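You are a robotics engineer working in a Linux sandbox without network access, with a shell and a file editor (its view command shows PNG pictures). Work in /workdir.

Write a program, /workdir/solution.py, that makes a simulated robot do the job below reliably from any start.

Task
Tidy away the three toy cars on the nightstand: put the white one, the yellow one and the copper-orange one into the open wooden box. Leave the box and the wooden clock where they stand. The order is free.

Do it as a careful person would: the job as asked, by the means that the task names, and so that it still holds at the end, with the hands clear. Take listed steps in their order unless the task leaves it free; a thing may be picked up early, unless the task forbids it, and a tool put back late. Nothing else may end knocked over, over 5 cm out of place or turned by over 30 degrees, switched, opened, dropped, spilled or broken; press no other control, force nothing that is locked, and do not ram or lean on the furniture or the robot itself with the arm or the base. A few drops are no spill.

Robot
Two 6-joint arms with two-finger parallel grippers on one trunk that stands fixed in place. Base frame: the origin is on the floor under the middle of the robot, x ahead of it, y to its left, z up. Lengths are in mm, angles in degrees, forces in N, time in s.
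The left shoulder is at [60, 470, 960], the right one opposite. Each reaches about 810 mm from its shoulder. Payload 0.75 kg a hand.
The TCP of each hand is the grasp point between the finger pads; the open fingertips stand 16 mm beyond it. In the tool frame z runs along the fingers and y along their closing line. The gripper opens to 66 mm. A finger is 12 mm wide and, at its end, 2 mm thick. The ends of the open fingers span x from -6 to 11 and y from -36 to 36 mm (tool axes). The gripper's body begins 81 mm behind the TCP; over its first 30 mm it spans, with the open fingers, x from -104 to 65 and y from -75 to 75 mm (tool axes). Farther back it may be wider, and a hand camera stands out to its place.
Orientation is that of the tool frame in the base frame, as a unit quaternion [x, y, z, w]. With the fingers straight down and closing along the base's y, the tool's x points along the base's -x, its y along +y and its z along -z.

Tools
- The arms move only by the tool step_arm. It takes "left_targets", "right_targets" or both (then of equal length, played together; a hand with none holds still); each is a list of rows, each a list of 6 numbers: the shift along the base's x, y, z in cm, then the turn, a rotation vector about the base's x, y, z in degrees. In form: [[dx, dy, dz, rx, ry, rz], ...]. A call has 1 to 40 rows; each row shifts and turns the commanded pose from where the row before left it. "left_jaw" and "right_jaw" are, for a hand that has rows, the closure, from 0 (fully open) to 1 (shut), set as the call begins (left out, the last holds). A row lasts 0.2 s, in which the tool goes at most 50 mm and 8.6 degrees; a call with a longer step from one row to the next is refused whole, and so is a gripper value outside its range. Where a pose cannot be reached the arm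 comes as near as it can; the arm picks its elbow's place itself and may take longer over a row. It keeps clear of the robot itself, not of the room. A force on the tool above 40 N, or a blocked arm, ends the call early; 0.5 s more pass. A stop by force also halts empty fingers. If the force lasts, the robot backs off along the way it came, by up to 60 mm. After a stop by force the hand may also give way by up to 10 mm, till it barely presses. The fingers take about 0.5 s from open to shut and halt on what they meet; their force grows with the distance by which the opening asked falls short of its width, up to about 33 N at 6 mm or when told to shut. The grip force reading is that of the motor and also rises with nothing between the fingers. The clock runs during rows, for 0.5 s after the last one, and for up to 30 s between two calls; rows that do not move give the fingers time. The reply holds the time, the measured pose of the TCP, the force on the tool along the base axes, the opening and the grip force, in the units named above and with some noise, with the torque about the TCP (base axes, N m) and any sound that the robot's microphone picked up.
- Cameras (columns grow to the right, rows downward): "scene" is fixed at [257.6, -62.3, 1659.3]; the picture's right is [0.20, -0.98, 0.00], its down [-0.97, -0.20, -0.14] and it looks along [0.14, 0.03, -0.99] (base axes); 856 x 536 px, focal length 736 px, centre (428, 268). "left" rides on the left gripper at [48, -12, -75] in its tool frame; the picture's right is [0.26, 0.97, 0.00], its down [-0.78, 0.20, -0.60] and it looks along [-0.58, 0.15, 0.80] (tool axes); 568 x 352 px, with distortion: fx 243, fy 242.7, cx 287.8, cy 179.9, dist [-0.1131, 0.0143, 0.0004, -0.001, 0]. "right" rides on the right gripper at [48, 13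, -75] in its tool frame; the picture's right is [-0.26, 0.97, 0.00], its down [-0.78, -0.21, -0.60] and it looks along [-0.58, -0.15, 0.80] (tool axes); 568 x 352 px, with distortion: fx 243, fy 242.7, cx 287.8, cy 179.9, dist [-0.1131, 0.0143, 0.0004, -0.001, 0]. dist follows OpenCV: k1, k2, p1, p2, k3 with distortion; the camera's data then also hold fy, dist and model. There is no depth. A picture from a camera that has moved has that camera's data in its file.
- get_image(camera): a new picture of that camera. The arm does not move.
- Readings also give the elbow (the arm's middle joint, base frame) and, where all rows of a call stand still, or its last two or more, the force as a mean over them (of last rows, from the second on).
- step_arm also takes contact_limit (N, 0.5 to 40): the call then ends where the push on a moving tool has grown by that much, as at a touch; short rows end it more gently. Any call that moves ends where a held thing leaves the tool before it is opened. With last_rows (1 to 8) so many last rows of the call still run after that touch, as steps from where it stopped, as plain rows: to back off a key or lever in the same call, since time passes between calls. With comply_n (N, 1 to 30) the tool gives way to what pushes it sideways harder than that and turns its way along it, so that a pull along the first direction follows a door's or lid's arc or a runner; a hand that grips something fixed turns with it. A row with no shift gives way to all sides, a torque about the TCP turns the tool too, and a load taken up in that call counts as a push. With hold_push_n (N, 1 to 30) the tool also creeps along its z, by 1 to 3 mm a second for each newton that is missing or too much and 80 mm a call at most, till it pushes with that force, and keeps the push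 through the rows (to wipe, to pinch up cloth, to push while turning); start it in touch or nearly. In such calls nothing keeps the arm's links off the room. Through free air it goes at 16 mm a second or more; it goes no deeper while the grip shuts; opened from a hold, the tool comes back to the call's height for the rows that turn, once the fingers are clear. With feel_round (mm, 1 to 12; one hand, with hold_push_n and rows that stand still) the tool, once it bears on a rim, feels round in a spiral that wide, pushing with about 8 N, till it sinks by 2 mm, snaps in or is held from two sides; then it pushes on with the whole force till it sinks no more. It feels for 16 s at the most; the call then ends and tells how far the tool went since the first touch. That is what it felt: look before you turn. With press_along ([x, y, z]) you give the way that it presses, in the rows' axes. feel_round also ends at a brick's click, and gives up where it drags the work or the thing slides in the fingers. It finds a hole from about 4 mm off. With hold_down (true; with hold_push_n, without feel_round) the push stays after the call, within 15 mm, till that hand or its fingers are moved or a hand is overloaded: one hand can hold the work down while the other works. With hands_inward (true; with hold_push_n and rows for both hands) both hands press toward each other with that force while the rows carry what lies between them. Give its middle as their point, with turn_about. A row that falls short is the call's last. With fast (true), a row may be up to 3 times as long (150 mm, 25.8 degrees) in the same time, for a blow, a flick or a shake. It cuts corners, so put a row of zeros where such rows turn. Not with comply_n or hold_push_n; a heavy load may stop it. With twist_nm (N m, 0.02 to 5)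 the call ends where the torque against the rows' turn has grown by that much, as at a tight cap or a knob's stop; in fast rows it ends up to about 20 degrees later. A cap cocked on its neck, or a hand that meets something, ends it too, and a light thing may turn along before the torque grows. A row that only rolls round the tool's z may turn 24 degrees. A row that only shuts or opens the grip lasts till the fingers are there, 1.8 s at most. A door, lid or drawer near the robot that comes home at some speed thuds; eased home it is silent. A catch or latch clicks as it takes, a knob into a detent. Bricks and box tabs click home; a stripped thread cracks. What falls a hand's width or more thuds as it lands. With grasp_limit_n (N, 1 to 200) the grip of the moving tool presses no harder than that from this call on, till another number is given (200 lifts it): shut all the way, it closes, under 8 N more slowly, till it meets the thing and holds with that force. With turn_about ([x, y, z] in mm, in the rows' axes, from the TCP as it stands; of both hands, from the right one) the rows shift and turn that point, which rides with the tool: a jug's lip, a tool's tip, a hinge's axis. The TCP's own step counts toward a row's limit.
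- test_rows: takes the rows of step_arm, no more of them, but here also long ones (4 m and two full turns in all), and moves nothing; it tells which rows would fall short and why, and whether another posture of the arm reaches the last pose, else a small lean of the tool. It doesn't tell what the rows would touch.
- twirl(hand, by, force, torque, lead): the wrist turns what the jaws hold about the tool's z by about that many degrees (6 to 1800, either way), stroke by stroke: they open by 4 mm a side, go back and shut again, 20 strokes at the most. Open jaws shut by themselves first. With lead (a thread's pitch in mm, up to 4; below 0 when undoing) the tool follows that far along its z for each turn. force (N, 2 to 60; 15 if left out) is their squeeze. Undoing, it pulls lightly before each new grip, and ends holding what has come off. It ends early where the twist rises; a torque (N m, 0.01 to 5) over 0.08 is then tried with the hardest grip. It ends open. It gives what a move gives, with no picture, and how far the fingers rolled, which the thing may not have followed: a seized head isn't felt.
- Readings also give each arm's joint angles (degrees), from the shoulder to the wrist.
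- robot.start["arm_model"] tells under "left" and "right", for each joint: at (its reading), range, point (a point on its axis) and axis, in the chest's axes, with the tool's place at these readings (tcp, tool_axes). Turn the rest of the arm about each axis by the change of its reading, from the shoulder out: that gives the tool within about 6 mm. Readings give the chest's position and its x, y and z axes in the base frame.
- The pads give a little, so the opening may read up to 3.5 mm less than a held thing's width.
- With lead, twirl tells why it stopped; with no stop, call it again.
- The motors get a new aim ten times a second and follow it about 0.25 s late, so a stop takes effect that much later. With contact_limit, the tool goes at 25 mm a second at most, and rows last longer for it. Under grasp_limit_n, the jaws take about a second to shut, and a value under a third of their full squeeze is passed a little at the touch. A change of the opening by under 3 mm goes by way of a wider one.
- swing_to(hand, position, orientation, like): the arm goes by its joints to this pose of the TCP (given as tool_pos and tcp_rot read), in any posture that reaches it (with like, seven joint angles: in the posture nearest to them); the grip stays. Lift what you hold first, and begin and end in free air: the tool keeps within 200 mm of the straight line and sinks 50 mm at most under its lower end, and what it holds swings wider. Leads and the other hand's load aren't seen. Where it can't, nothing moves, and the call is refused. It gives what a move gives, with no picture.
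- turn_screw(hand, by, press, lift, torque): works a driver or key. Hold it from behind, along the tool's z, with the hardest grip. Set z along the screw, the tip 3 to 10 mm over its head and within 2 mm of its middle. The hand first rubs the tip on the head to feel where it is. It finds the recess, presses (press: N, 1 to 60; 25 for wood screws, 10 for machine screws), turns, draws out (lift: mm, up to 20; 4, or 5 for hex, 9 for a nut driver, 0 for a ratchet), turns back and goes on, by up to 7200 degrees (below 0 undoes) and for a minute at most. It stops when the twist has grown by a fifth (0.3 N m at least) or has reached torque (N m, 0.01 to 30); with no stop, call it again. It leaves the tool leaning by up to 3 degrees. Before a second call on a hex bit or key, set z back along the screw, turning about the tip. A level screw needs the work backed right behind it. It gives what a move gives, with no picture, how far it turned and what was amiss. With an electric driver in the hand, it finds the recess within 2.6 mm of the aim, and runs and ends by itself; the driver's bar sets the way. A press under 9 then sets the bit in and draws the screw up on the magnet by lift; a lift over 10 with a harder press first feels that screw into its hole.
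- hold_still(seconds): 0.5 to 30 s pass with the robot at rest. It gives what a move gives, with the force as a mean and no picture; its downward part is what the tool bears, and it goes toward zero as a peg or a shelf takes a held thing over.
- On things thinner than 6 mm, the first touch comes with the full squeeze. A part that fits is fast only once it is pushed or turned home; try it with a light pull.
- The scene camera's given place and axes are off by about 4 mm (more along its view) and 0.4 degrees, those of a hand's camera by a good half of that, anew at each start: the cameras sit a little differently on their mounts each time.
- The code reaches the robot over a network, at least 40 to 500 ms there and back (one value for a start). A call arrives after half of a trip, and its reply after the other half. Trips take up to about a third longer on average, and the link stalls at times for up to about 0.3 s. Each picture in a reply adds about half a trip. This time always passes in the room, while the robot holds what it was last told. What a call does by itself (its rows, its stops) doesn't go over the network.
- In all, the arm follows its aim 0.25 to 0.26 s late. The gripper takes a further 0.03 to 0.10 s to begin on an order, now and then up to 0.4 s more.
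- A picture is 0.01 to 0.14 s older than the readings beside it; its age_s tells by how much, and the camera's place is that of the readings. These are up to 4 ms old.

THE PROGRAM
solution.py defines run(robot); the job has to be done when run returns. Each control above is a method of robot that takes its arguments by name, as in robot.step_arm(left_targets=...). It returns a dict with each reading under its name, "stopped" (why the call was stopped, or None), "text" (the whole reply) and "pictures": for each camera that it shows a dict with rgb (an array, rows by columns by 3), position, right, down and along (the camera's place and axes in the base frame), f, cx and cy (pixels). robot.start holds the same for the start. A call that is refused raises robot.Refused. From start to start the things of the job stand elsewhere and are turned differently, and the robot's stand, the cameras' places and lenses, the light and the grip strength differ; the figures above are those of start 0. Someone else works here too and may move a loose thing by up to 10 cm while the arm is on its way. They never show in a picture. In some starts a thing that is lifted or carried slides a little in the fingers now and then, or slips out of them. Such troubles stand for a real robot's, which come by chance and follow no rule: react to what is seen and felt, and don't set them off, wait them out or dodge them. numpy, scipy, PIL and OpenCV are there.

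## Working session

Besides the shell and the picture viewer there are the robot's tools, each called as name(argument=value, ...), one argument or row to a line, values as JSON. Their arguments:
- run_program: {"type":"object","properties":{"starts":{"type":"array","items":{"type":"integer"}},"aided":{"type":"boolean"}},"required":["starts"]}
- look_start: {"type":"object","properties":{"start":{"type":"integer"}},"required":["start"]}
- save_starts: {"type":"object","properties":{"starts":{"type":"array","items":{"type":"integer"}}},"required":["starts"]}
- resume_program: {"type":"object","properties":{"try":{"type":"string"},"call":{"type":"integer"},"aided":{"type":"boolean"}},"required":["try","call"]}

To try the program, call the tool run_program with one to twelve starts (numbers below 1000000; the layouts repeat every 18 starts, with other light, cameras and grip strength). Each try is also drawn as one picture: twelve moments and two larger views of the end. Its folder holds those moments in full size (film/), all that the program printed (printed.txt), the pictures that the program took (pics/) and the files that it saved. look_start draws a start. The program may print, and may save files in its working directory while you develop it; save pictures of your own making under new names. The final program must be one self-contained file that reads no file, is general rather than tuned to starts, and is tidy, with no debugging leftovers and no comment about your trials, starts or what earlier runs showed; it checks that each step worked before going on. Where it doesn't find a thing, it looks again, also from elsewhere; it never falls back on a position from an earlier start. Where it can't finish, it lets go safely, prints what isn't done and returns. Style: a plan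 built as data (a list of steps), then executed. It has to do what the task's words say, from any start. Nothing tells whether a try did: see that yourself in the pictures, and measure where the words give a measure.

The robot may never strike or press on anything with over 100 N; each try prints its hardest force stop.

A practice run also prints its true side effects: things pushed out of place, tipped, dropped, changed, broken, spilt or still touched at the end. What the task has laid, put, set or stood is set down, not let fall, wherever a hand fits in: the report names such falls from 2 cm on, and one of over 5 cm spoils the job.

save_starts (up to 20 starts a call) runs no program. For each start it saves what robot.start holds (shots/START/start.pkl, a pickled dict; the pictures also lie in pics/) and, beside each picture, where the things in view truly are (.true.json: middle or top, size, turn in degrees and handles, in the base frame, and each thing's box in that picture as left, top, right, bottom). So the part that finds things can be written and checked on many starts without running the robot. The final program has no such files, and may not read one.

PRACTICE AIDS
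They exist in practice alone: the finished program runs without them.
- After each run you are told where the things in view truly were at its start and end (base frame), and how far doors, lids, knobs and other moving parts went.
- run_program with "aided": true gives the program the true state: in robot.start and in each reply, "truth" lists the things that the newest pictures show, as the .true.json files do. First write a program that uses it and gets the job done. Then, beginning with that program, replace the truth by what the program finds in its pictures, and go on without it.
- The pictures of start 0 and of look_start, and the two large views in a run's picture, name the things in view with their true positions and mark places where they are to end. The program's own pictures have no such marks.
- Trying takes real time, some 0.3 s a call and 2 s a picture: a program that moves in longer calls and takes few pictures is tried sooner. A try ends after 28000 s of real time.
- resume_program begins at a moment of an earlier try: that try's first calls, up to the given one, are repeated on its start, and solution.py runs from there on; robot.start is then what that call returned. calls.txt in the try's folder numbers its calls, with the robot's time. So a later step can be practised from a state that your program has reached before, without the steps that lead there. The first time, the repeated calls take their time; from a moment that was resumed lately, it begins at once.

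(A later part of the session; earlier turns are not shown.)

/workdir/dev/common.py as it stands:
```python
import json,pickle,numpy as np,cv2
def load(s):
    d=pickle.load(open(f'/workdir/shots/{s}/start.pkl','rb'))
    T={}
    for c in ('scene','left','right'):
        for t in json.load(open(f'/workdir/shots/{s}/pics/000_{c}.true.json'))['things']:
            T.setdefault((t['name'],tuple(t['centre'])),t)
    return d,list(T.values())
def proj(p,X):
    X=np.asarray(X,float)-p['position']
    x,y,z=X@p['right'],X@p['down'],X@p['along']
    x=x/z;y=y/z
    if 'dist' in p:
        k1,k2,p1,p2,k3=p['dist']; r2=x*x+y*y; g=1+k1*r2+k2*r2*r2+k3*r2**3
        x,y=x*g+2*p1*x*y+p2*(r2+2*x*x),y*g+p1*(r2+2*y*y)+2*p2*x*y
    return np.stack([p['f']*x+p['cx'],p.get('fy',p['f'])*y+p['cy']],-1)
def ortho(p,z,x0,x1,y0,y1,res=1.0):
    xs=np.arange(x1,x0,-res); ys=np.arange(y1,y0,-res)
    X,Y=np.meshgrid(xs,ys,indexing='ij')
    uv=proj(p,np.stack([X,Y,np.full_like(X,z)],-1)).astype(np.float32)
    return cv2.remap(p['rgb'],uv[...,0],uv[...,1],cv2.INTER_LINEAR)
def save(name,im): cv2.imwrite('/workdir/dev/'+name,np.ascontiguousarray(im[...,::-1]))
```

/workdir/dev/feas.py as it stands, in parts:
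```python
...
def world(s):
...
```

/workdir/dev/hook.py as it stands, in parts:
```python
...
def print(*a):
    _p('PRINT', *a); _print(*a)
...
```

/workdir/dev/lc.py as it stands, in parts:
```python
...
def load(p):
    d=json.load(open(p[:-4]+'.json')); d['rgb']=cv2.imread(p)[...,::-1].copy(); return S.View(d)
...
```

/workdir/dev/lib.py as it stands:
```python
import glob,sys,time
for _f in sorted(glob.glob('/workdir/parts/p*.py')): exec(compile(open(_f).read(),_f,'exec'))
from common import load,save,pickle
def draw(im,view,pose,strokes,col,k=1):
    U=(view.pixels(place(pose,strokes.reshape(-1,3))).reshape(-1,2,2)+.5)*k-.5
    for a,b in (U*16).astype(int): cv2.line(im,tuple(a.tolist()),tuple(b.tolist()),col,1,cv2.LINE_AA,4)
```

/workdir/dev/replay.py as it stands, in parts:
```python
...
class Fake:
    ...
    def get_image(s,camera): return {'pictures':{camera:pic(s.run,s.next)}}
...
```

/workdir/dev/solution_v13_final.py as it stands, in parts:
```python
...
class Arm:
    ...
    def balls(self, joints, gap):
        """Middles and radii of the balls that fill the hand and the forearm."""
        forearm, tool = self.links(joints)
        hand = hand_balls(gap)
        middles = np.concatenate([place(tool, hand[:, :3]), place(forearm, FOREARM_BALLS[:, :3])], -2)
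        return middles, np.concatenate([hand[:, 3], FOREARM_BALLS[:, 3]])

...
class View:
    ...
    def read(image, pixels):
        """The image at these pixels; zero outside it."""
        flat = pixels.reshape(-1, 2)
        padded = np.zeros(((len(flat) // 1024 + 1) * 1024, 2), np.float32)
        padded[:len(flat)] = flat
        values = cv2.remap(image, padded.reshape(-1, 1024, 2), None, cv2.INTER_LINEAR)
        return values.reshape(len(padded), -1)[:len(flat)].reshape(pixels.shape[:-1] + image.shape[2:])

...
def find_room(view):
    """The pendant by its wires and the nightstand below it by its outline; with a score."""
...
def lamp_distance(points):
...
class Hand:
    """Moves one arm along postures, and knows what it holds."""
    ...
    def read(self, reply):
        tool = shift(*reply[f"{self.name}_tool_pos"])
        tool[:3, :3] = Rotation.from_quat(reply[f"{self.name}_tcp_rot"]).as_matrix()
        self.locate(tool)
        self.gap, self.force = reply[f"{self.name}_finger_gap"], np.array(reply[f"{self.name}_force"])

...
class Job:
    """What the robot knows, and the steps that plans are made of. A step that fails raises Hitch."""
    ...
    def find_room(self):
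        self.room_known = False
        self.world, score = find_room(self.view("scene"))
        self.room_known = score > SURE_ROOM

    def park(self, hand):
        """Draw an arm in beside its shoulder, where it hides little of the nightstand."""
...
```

```bash
cd /workdir/dev; cat > tpark.py <<'E'
from lib import *
import os
def one(s):
    d,T=load(s); L=[t for t in T if 'pend' in t['name']]
    if not L: return None
    L=L[0]; C=np.array([*L['centre'][:2],0])
    R=type('R',(),{'start':d,'get_image':staticmethod(lambda camera:d)})
    job=Job(R); job.find_room(); out=[f"{s} yaw{L['yaw']:.0f} seen-true{(job.world.lamp[:2,3]-C[:2]).round()} {job.room_known}"]
    paths={}
    def follow(h,p,pace=0):
        paths.setdefault(h.name,[]).append((p,pace)); h.aim=h.joints=p[-1]
    Hand.follow=follow
    for h in job.hands.values():
        for step in STEPS: getattr(job,step)(h)
        if h.name not in paths: continue
        p=np.vstack([q for q,_ in paths[h.name]]); m,r=h.arm.balls(p,66); dd=lamp_distance(m-C)-r
        k=dd.min(0).argmin(); ang=np.degrees(np.unwrap(np.arctan2(*(m[:,k]-C)[:,1::-1].T)))
        near=dd[:,k]<12
        if near.any(): out.append(f"| {h.name} ball{k} start {dd[0].min():.0f} min {dd.min():.0f} slide<12mm {np.ptp(ang[near]):.1f}deg slide<25 {np.ptp(ang[dd[:,k]<25]):.1f}")
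        if V:
            for i in range(0,40,3): print(h.name,i,k,(m[i,k]-C).round(),dd[i,k].round(),dd[i].min().round(),dd[i].argmin(),ang[i].round(1),p[i].round(1))
    return ' '.join(out) if len(out)>1 else None
V='-v' in sys.argv; STEPS=os.environ.get('STEPS','park').split(',')
if __name__=='__main__':
    from multiprocessing import Pool
    A=[int(a) for a in sys.argv[1:] if a!='-v'] or sorted(int(x) for x in os.listdir('/workdir/shots'))
    for o in Pool(2).imap(one,A):
        if o: print(o,flush=True)
E
export OMP_NUM_THREADS=1; python tpark.py -v 329; timeout 560 python tpark.py 326 328 1 7 11 28 31 32 34 35 902 907 908 910 913 916 917 926 933 939 946 952 953
```

```text
329 yaw-81 seen-true[ 6. -9.] True | left ball38 start -8 min -8 slide<12mm 1.3deg slide<25 3.2 | right ball27 start 1 min 1 slide<12mm 0.0deg slide<25 0.3
326 yaw-92 seen-true[2. 4.] True | left ball38 start -11 min -11 slide<12mm 2.7deg slide<25 4.9
328 yaw-97 seen-true[-1.  1.] True | left ball38 start -4 min -4 slide<12mm 0.1deg slide<25 0.2
1 yaw-90 seen-true[4. 6.] True | right ball38 start -6 min -6 slide<12mm 5.1deg slide<25 9.5
7 yaw-90 seen-true[-2.  6.] True | left ball38 start 1 min 1 slide<12mm 0.0deg slide<25 2.7 | right ball27 start -4 min -4 slide<12mm 0.2deg slide<25 0.2
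11 yaw-89 seen-true[-1. -3.] True | left ball38 start -8 min -8 slide<12mm 2.5deg slide<25 4.6 | right ball27 start 10 min 10 slide<12mm 0.0deg slide<25 1.7
28 yaw-90 seen-true[-3.  3.] True | left ball24 start 3 min 3 slide<12mm 4.8deg slide<25 8.9 | right ball27 start -1 min -1 slide<12mm 0.9deg slide<25 2.3
31 yaw-90 seen-true[3. 4.] True | left ball24 start 9 min 9 slide<12mm 0.0deg slide<25 6.5 | right ball38 start -1 min -1 slide<12mm 2.7deg slide<25 5.2
32 yaw-90 seen-true[-4.  5.] True | left ball38 start -3 min -3 slide<12mm 0.8deg slide<25 1.5 | right ball27 start -2 min -2 slide<12mm 0.9deg slide<25 2.4
34 yaw-90 seen-true[4. 4.] True | left ball24 start 12 min 12 slide<12mm 0.0deg slide<25 3.7 | right ball38 start -2 min -2 slide<12mm 3.8deg slide<25 6.9
35 yaw-98 seen-true[-1.  9.] True | left ball38 start 7 min 7 slide<12mm 0.0deg slide<25 0.7 | right ball38 start -0 min -0 slide<12mm 3.5deg slide<25 6.8
902 yaw-90 seen-true[5. 3.] True | left ball38 start -3 min -3 slide<12mm 1.5deg slide<25 2.8
907 yaw-90 seen-true[10.  4.] True | right ball38 start -4 min -4 slide<12mm 3.8deg slide<25 7.5
908 yaw-90 seen-true[ 4. -1.] True | left ball38 start -7 min -7 slide<12mm 1.6deg slide<25 3.0 | right ball42 start 2 min 2 slide<12mm 0.0deg slide<25 0.4
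910 yaw-90 seen-true[-9. -1.] True | left ball38 start -2 min -2 slide<12mm 1.4deg slide<25 2.6 | right ball38 start 7 min 7 slide<12mm 0.0deg slide<25 5.9
913 yaw-90 seen-true[ 2. -2.] True | left ball38 start -2 min -2 slide<12mm 1.5deg slide<25 2.8
916 yaw-87 seen-true[-7.  4.] True | right ball27 start 5 min 5 slide<12mm 1.6deg slide<25 4.2
917 yaw-90 seen-true[ 1. -0.] True | right ball27 start -3 min -3 slide<12mm 0.1deg slide<25 0.1
926 yaw-90 seen-true[-2. -2.] True | left ball38 start -4 min -4 slide<12mm 1.6deg slide<25 2.8 | right ball38 start 10 min 10 slide<12mm 0.0deg slide<25 3.2
933 yaw-82 seen-true[-6.  0.] True | right ball38 start -2 min -2 slide<12mm 3.6deg slide<25 6.9
939 yaw-82 seen-true[9. 5.] True | left ball38 start -4 min -4 slide<12mm 0.8deg slide<25 1.4 | right ball27 start 7 min 7 slide<12mm 0.0deg slide<25 0.3
946 yaw-90 seen-true[ 3. 10.] True | left ball38 start 9 min 9 slide<12mm 0.0deg slide<25 0.9 | right ball38 start -2 min -2 slide<12mm 3.9deg slide<25 7.6
952 yaw-90 seen-true[-4. -6.] True | right ball38 start -6 min -6 slide<12mm 3.8deg slide<25 7.4
953 yaw-94 seen-true[ 1. -3.] True | left ball24 start 1 min 1 slide<12mm 5.2deg slide<25 9.2 | right ball38 start 1 min 1 slide<12mm 3.5deg slide<25 6.8
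```

```bash
cd /workdir; cp dev/solution_v13_final.py solution.py; cat >> solution.py <<'E'


def run(robot):
    job = Job(robot)
    job.find_room()
    step = robot.step_arm
    count = [0]
    def show(tag):
        r = robot.get_image(camera="scene")
        print(tag, r["t"], r["left_tool_pos"], r["left_force"], [(x["centre"][:2], x["yaw"]) for x in r["truth"] if "pendant" in x["name"]])
    def traced(**kw):
        key = [k for k in kw if k.endswith("targets")][0]
        count[0] += 1
        if count[0] == 1:
            print(np.round(kw[key], 1).tolist())
            for row in kw[key][:7]:
                step(**{key: [row]}); show("row")
            kw[key] = kw[key][7:]
        r = step(**kw); show(key)
        return r
    robot.step_arm = traced
    show("start")
    for hand in job.hands.values():
        job.park(hand)
E
```

```text
(no output)
```

resume_program(
  try="046_start329",
  call=1,
  aided=true,
)

```text
start 329: the program crashed; ended at 0 s after 0 calls; force stops 0; side effects: none; picture: runs/049_start329/film.png
truly, at the start (base frame, mm): toy car middle [300.0, 39.0, 703.0], turned -136.0 degrees; wooden box middle [414.0, -141.0, 724.0], turned 95.0 degrees; toy car middle [466.0, 46.0, 703.0], turned -56.0 degrees; toy car middle [437.0, -394.0, 703.0], turned 36.0 degrees; cage pendant middle [473.0, -132.0, 1248.0], turned -81.0 degrees; wooden clock middle [616.0, -327.0, 791.0], turned -90.0 degrees; front wheel middle [454.0, -382.0, 697.0], turned to 0.0 degrees (shut 0.0, open 360.0); rear wheel middle [420.0, -406.0, 697.0], turned to 0.0 degrees (shut 0.0, open 360.0); front wheel middle [285.0, 24.0, 697.0], turned to 0.0 degrees (shut 0.0, open 360.0); rear wheel middle [315.0, 54.0, 697.0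], turned to 0.0 degrees (shut 0.0, open 360.0); rear wheel middle [454.0, 63.0, 697.0], turned to -0.0 degrees (shut 0.0, open 360.0); front wheel middle [478.0, 29.0, 697.0], turned to -0.0 degrees (shut 0.0, open 360.0)
truly, at the end (base frame, mm): toy car middle [300.0, 39.0, 703.0], turned -136.0 degrees; wooden box middle [414.0, -141.0, 724.0], turned 95.0 degrees; toy car middle [466.0, 46.0, 703.0], turned -56.0 degrees; toy car middle [437.0, -394.0, 703.0], turned 36.0 degrees; cage pendant middle [474.0, -131.0, 1248.0], turned -80.0 degrees; wooden clock middle [616.0, -327.0, 791.0], turned -90.0 degrees; front wheel middle [454.0, -382.0, 697.0], turned to 0.0 degrees (shut 0.0, open 360.0); rear wheel middle [420.0, -406.0, 697.0], turned to 0.0 degrees (shut 0.0, open 360.0); front wheel middle [285.0, 24.0, 697.0], turned to 0.0 degrees (shut 0.0, open 360.0); rear wheel middle [315.0, 54.0, 697.0], turned to 0.0 degrees (shut 0.0, open 360.0); rear wheel middle [454.0, 63.0, 697.0], turned to -0.0 degrees (shut 0.0, open 360.0); front wheel middle [478.0, 29.0, 697.0], turned to -0.0 degrees (shut 0.0, open 360.0)
truly, parts that move: front wheel turns from 0 (shut) to 360 (open) degrees: 0 at the start, 0 to 0 on the way, 0 at the end; rear wheel turns from 0 (shut) to 360 (open) degrees: 0 at the start, 0 to 0 on the way, 0 at the end; front wheel turns from 0 (shut) to 360 (open) degrees: 0 at the start, 0 to 0 on the way, 0 at the end; rear wheel turns from 0 (shut) to 360 (open) degrees: 0 at the start, 0 to 0 on the way, 0 at the end; rear wheel turns from 0 (shut) to 360 (open) degrees: -0 at the start, -0 to -0 on the way, -0 at the end; front wheel turns from 0 (shut) to 360 (open) degrees: -0 at the start, -0 to -0 on the way, -0 at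 the end
Traceback (most recent call last):
  File "solution.py", line 1951, in run
    job = Job(robot)
  File "solution.py", line 1412, in __init__
    self.hands = {name: Hand(robot, name) for name in ("left", "right")}
                        ~~~~^^^^^^^^^^^^^
  File "solution.py", line 1267, in __init__
    self.own_view = View(robot.start["pictures"][name])      # its camera in the tool's axes
                         ~~~~~~~~~~~~~~~~~~~~~~~^^^^^^
KeyError: 'left'
```

```bash
cd /workdir; cp solution.py dev/exit_probe.py; cp dev/solution_v13_final.py solution.py; cmp solution.py runs/046_start339/solution.py && echo restored
```

```text
restored
```

```bash
cd /workdir; cmp solution.py dev/solution_v13_final.py && echo "final in place"; python - <<'E'
s=open('dev/exit_probe.py').read()
a='''def run(robot):
    job = Job(robot)
    job.find_room()
'''
assert s.count(a)==1
s=s.replace(a,'''def run(robot):
    for name in ("left", "right"):
        robot.start["pictures"][name] = robot.get_image(camera=name)["pictures"][name]
    job = Job(robot)
    job.find_room()
''')
open('dev/exit_probe.py','w').write(s)
E
cp dev/exit_probe.py solution.py
```

```text
final in place
```

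resume_program(
  try="046_start329",
  call=1,
  aided=true,
)

```text
start 329: the program crashed; ended at 7 s after 4 calls; force stops 0; side effects: none; picture: runs/050_start329/film.png
truly, at the start (base frame, mm): toy car middle [300.0, 39.0, 703.0], turned -136.0 degrees; wooden box middle [414.0, -141.0, 724.0], turned 95.0 degrees; toy car middle [466.0, 46.0, 703.0], turned -56.0 degrees; toy car middle [437.0, -394.0, 703.0], turned 36.0 degrees; cage pendant middle [473.0, -132.0, 1248.0], turned -81.0 degrees; wooden clock middle [616.0, -327.0, 791.0], turned -90.0 degrees; front wheel middle [454.0, -382.0, 697.0], turned to 0.0 degrees (shut 0.0, open 360.0); rear wheel middle [420.0, -406.0, 697.0], turned to 0.0 degrees (shut 0.0, open 360.0); front wheel middle [285.0, 24.0, 697.0], turned to 0.0 degrees (shut 0.0, open 360.0); rear wheel middle [315.0, 54.0, 697.0], turned to 0.0 degrees (shut 0.0, open 360.0); rear wheel middle [454.0, 63.0, 697.0], turned to -0.0 degrees (shut 0.0, open 360.0); front wheel middle [478.0, 29.0, 697.0], turned to -0.0 degrees (shut 0.0, open 360.0)
truly, at the end (base frame, mm): toy car middle [300.0, 39.0, 703.0], turned -136.0 degrees; wooden box middle [414.0, -141.0, 724.0], turned 95.0 degrees; toy car middle [466.0, 46.0, 703.0], turned -56.0 degrees; toy car middle [437.0, -394.0, 703.0], turned 36.0 degrees; cage pendant middle [468.0, -134.0, 1248.0], turned -83.0 degrees; wooden clock middle [616.0, -327.0, 791.0], turned -90.0 degrees; front wheel middle [454.0, -382.0, 697.0], turned to 0.0 degrees (shut 0.0, open 360.0); rear wheel middle [420.0, -406.0, 697.0], turned to 0.0 degrees (shut 0.0, open 360.0); front wheel middle [285.0, 24.0, 697.0], turned to 0.0 degrees (shut 0.0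, open 360.0); rear wheel middle [315.0, 54.0, 697.0], turned to 0.0 degrees (shut 0.0, open 360.0); rear wheel middle [454.0, 63.0, 697.0], turned to -0.0 degrees (shut 0.0, open 360.0); front wheel middle [478.0, 29.0, 697.0], turned to -0.0 degrees (shut 0.0, open 360.0)
truly, parts that move: front wheel turns from 0 (shut) to 360 (open) degrees: 0 at the start, 0 to 0 on the way, 0 at the end; rear wheel turns from 0 (shut) to 360 (open) degrees: 0 at the start, 0 to 0 on the way, 0 at the end; front wheel turns from 0 (shut) to 360 (open) degrees: 0 at the start, 0 to 0 on the way, 0 at the end; rear wheel turns from 0 (shut) to 360 (open) degrees: 0 at the start, 0 to 0 on the way, 0 at the end; rear wheel turns from 0 (shut) to 360 (open) degrees: -0 at the start, -0 to -0 on the way, -0 at the end; front wheel turns from 0 (shut) to 360 (open) degrees: -0 at the start, -0 to -0 on the way, -0 at the end
Traceback (most recent call last):
  File "solution.py", line 1971, in run
    show("start")
    ~~~~^^^^^^^^^
  File "solution.py", line 1959, in show
    print(tag, r["t"], r["left_tool_pos"], r["left_force"], [(x["centre"][:2], x["yaw"]) for x in r["truth"] if "pendant" in x["name"]])
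               ~^^^^^
KeyError: 't'
```

```bash
cd /workdir; cp dev/solution_v13_final.py solution.py; cmp solution.py runs/046_start339/solution.py && echo restored
```

```text
restored
```

```bash
cd /workdir; python - <<'E'
s=open('dev/solution_v13_final.py').read()+'''

def run(robot):
    for name in ("left", "right"):
        robot.start["pictures"][name] = robot.get_image(camera=name)["pictures"][name]
    job = Job(robot)
    job.find_room()
    step = robot.step_arm
    count = [0]
    def show(tag, r):
        truth = robot.get_image(camera="scene")["truth"]
        print(tag, r.get("left_tool_pos"), r.get("left_force"), [(x["centre"][:2], x["yaw"]) for x in truth if "pendant" in x["name"]])
    def traced(**kw):
        key = [k for k in kw if k.endswith("targets")][0]
        count[0] += 1
        if count[0] == 1:
            print(np.round(kw[key], 1).tolist())
            for row in kw[key][:6]:
                show("row", step(**{key: [row]}))
            kw[key] = kw[key][6:]
        r = step(**kw); show(key, r)
        return r
    robot.step_arm = traced
    show("start", robot.start)
    for hand in job.hands.values():
        job.park(hand)
'''
open('dev/exit_probe.py','w').write(s)
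E
cp dev/exit_probe.py solution.py
```

```text
(no output)
```

resume_program(
  try="046_start329",
  call=1,
  aided=true,
)

```text
start 329: the program ran to its end; ended at 30 s after 26 calls; force stops 0; side effects: none; picture: runs/051_start329/film.png
truly, at the start (base frame, mm): toy car middle [300.0, 39.0, 703.0], turned -136.0 degrees; wooden box middle [414.0, -141.0, 724.0], turned 95.0 degrees; toy car middle [466.0, 46.0, 703.0], turned -56.0 degrees; toy car middle [437.0, -394.0, 703.0], turned 36.0 degrees; cage pendant middle [473.0, -132.0, 1248.0], turned -81.0 degrees; wooden clock middle [616.0, -327.0, 791.0], turned -90.0 degrees; front wheel middle [454.0, -382.0, 697.0], turned to 0.0 degrees (shut 0.0, open 360.0); rear wheel middle [420.0, -406.0, 697.0], turned to 0.0 degrees (shut 0.0, open 360.0); front wheel middle [285.0, 24.0, 697.0], turned to 0.0 degrees (shut 0.0, open 360.0); rear wheel middle [315.0, 54.0, 697.0], turned to 0.0 degrees (shut 0.0, open 360.0); rear wheel middle [454.0, 63.0, 697.0], turned to -0.0 degrees (shut 0.0, open 360.0); front wheel middle [478.0, 29.0, 697.0], turned to -0.0 degrees (shut 0.0, open 360.0)
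truly, at the end (base frame, mm): toy car middle [300.0, 39.0, 703.0], turned -136.0 degrees; wooden box middle [414.0, -141.0, 724.0], turned 95.0 degrees; toy car middle [466.0, 46.0, 703.0], turned -56.0 degrees; toy car middle [437.0, -394.0, 703.0], turned 36.0 degrees; rear wheel middle [420.0, -406.0, 697.0], turned to 0.0 degrees (shut 0.0, open 360.0); front wheel middle [454.0, -382.0, 697.0], turned to 0.0 degrees (shut 0.0, open 360.0); wooden clock middle [616.0, -327.0, 791.0], turned -90.0 degrees; rear wheel middle [315.0, 54.0, 697.0], turned to 0.0 degrees (shut 0.0, open 360.0); front wheel middle [285.0, 24.0, 697.0], turned to 0.0 degrees (shut 0.0, open 360.0)
truly, parts that move: front wheel turns from 0 (shut) to 360 (open) degrees: 0 at the start, 0 to 0 on the way, 0 at the end; rear wheel turns from 0 (shut) to 360 (open) degrees: 0 at the start, 0 to 0 on the way, 0 at the end; front wheel turns from 0 (shut) to 360 (open) degrees: 0 at the start, 0 to 0 on the way, 0 at the end; rear wheel turns from 0 (shut) to 360 (open) degrees: 0 at the start, 0 to 0 on the way, 0 at the end; rear wheel turns from 0 (shut) to 360 (open) degrees: -0 at the start, -0 to -0 on the way, -0 at the end; front wheel turns from 0 (shut) to 360 (open) degrees: -0 at the start, -0 to -0 on the way, -0 at the end; front wheel turns from 0 (shut) to 360 (open) degrees: 0 at the start, 0 to 0 on the way, 0 at the end; rear wheel turns from 0 (shut) to 360 (open) degrees: 0 at the start, 0 to 0 on the way, 0 at the end
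start [289.8, 12.9, 1062.9] [-0.1, -0.4, 0.3] [([468.0, -134.0], -83.0)]
[[-0.4, -0.1, 1.6, -2.9, -0.4, 0.1], [-0.3, -0.3, 0.6, -1.9, -0.0, 0.0], [-0.2, -0.3, 0.6, -1.9, -0.0, 0.1], [-0.2, -0.3, 0.7, -1.9, 0.0, 0.1], [-0.2, -0.3, 0.7, -1.9, 0.0, 0.1], [-0.3, -0.3, 0.8, -2.1, 0.1, 0.1], [-0.3, -0.3, 0.8, -2.2, 0.1, 0.1], [-0.4, -0.3, 1.2, -3.1, 0.2, 0.2], [-0.7, -0.4, 1.9, -4.5, 0.4, 0.3], [-0.8, -0.3, 2.5, -5.7, 0.8, 0.4], [-0.7, 0.1, 2.6, -5.7, 1.1, 0.6], [0.0, 0.0, 0.0, 0.0, 0.0, 0.0]]
row [288.3, 9.3, 1064.4] [8.2, -15.2, 1.4] [([471.0, -133.0], -81.0)]
row [286.1, 5.7, 1069.6] [11.8, -21.5, 7.3] [([473.0, -131.0], -80.0)]
row [284.2, 3.1, 1076.9] [9.8, -18.2, 4.3] [([473.0, -131.0], -80.0)]
row [281.8, -0.1, 1085.0] [15.7, -28.2, 12.2] [([473.0, -131.0], -80.0)]
row [279.5, -2.4, 1091.1] [11.3, -22.4, 9.3] [([473.0, -131.0], -80.0)]
row [276.5, -6.0, 1097.0] [13.1, -22.9, 8.4] [([473.0, -131.0], -80.0)]
left_targets [246.9, -22.3, 1191.6] [12.4, -24.0, 16.7] [([473.0, -131.0], -80.0)]
left_targets [304.6, 145.4, 1142.3] [9.8, -10.9, 7.8] [([473.0, -131.0], -80.0)]
left_targets [290.0, 386.7, 964.1] [11.2, -5.0, 0.9] [([473.0, -131.0], -80.0)]
right_targets [289.7, 387.3, 964.3] [7.1, -3.4, -1.0] [([473.0, -131.0], -80.0)]
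right_targets [289.6, 387.4, 964.4] [6.7, -3.3, -0.7] []
```

```bash
cd /workdir; cp dev/solution_v13_final.py solution.py; cmp solution.py runs/046_start339/solution.py && echo restored
```

```text
restored
```

```bash
cd /workdir; cat > solution.py <<'E'
def run(robot):
    for wait in (0, 0.5, 2):
        if wait: robot.hold_still(seconds=wait)
        print([(x["centre"], x["yaw"]) for c in ("scene", "right") for x in robot.get_image(camera=c)["truth"] if "pendant" in x["name"]])
E
```

```text
(no output)
```

resume_program(
  try="046_start329",
  call=2,
  aided=true,
)

```text
start 329: the program ran to its end; ended at 15 s after 8 calls; force stops 0; side effects: none; picture: runs/052_start329/film.png
truly, at the start (base frame, mm): toy car middle [300.0, 39.0, 703.0], turned -136.0 degrees; wooden box middle [414.0, -141.0, 724.0], turned 95.0 degrees; toy car middle [466.0, 46.0, 703.0], turned -56.0 degrees; toy car middle [437.0, -394.0, 703.0], turned 36.0 degrees; cage pendant middle [473.0, -132.0, 1248.0], turned -81.0 degrees; wooden clock middle [616.0, -327.0, 791.0], turned -90.0 degrees; front wheel middle [454.0, -382.0, 697.0], turned to 0.0 degrees (shut 0.0, open 360.0); rear wheel middle [420.0, -406.0, 697.0], turned to 0.0 degrees (shut 0.0, open 360.0); front wheel middle [285.0, 24.0, 697.0], turned to 0.0 degrees (shut 0.0, open 360.0); rear wheel middle [315.0, 54.0, 697.0], turned to 0.0 degrees (shut 0.0, open 360.0); rear wheel middle [454.0, 63.0, 697.0], turned to -0.0 degrees (shut 0.0, open 360.0); front wheel middle [478.0, 29.0, 697.0], turned to -0.0 degrees (shut 0.0, open 360.0)
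truly, at the end (base frame, mm): toy car middle [300.0, 39.0, 703.0], turned -136.0 degrees; wooden box middle [414.0, -141.0, 724.0], turned 95.0 degrees; toy car middle [466.0, 46.0, 703.0], turned -56.0 degrees; toy car middle [437.0, -394.0, 703.0], turned 36.0 degrees; cage pendant middle [470.0, -132.0, 1248.0], turned -97.0 degrees; wooden clock middle [616.0, -327.0, 791.0], turned -90.0 degrees; front wheel middle [454.0, -382.0, 697.0], turned to 0.0 degrees (shut 0.0, open 360.0); rear wheel middle [420.0, -406.0, 697.0], turned to 0.0 degrees (shut 0.0, open 360.0)
truly, parts that move: front wheel turns from 0 (shut) to 360 (open) degrees: 0 at the start, 0 to 0 on the way, 0 at the end; rear wheel turns from 0 (shut) to 360 (open) degrees: 0 at the start, 0 to 0 on the way, 0 at the end; front wheel turns from 0 (shut) to 360 (open) degrees: 0 at the start, 0 to 0 on the way, 0 at the end; rear wheel turns from 0 (shut) to 360 (open) degrees: 0 at the start, 0 to 0 on the way, 0 at the end; rear wheel turns from 0 (shut) to 360 (open) degrees: -0 at the start, -0 to -0 on the way, -0 at the end; front wheel turns from 0 (shut) to 360 (open) degrees: -0 at the start, -0 to -0 on the way, -0 at the end; front wheel turns from 0 (shut) to 360 (open) degrees: 0 at the start, 0 to 0 on the way, 0 at the end; rear wheel turns from 0 (shut) to 360 (open) degrees: 0 at the start, 0 to 0 on the way, 0 at the end
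[([469.0, -133.0, 1248.0], -98.0), ([470.0, -132.0, 1248.0], -98.0)]
[([469.0, -129.0, 1248.0], -87.0), ([469.0, -132.0, 1248.0], -85.0)]
[([470.0, -132.0, 1248.0], -97.0), ([470.0, -132.0, 1248.0], -97.0)]
```

```bash
cd /workdir; cp solution.py dev/lamp_probe.py; cp dev/solution_v13_final.py solution.py; cmp solution.py runs/046_start339/solution.py && echo restored
```

```text
restored
```

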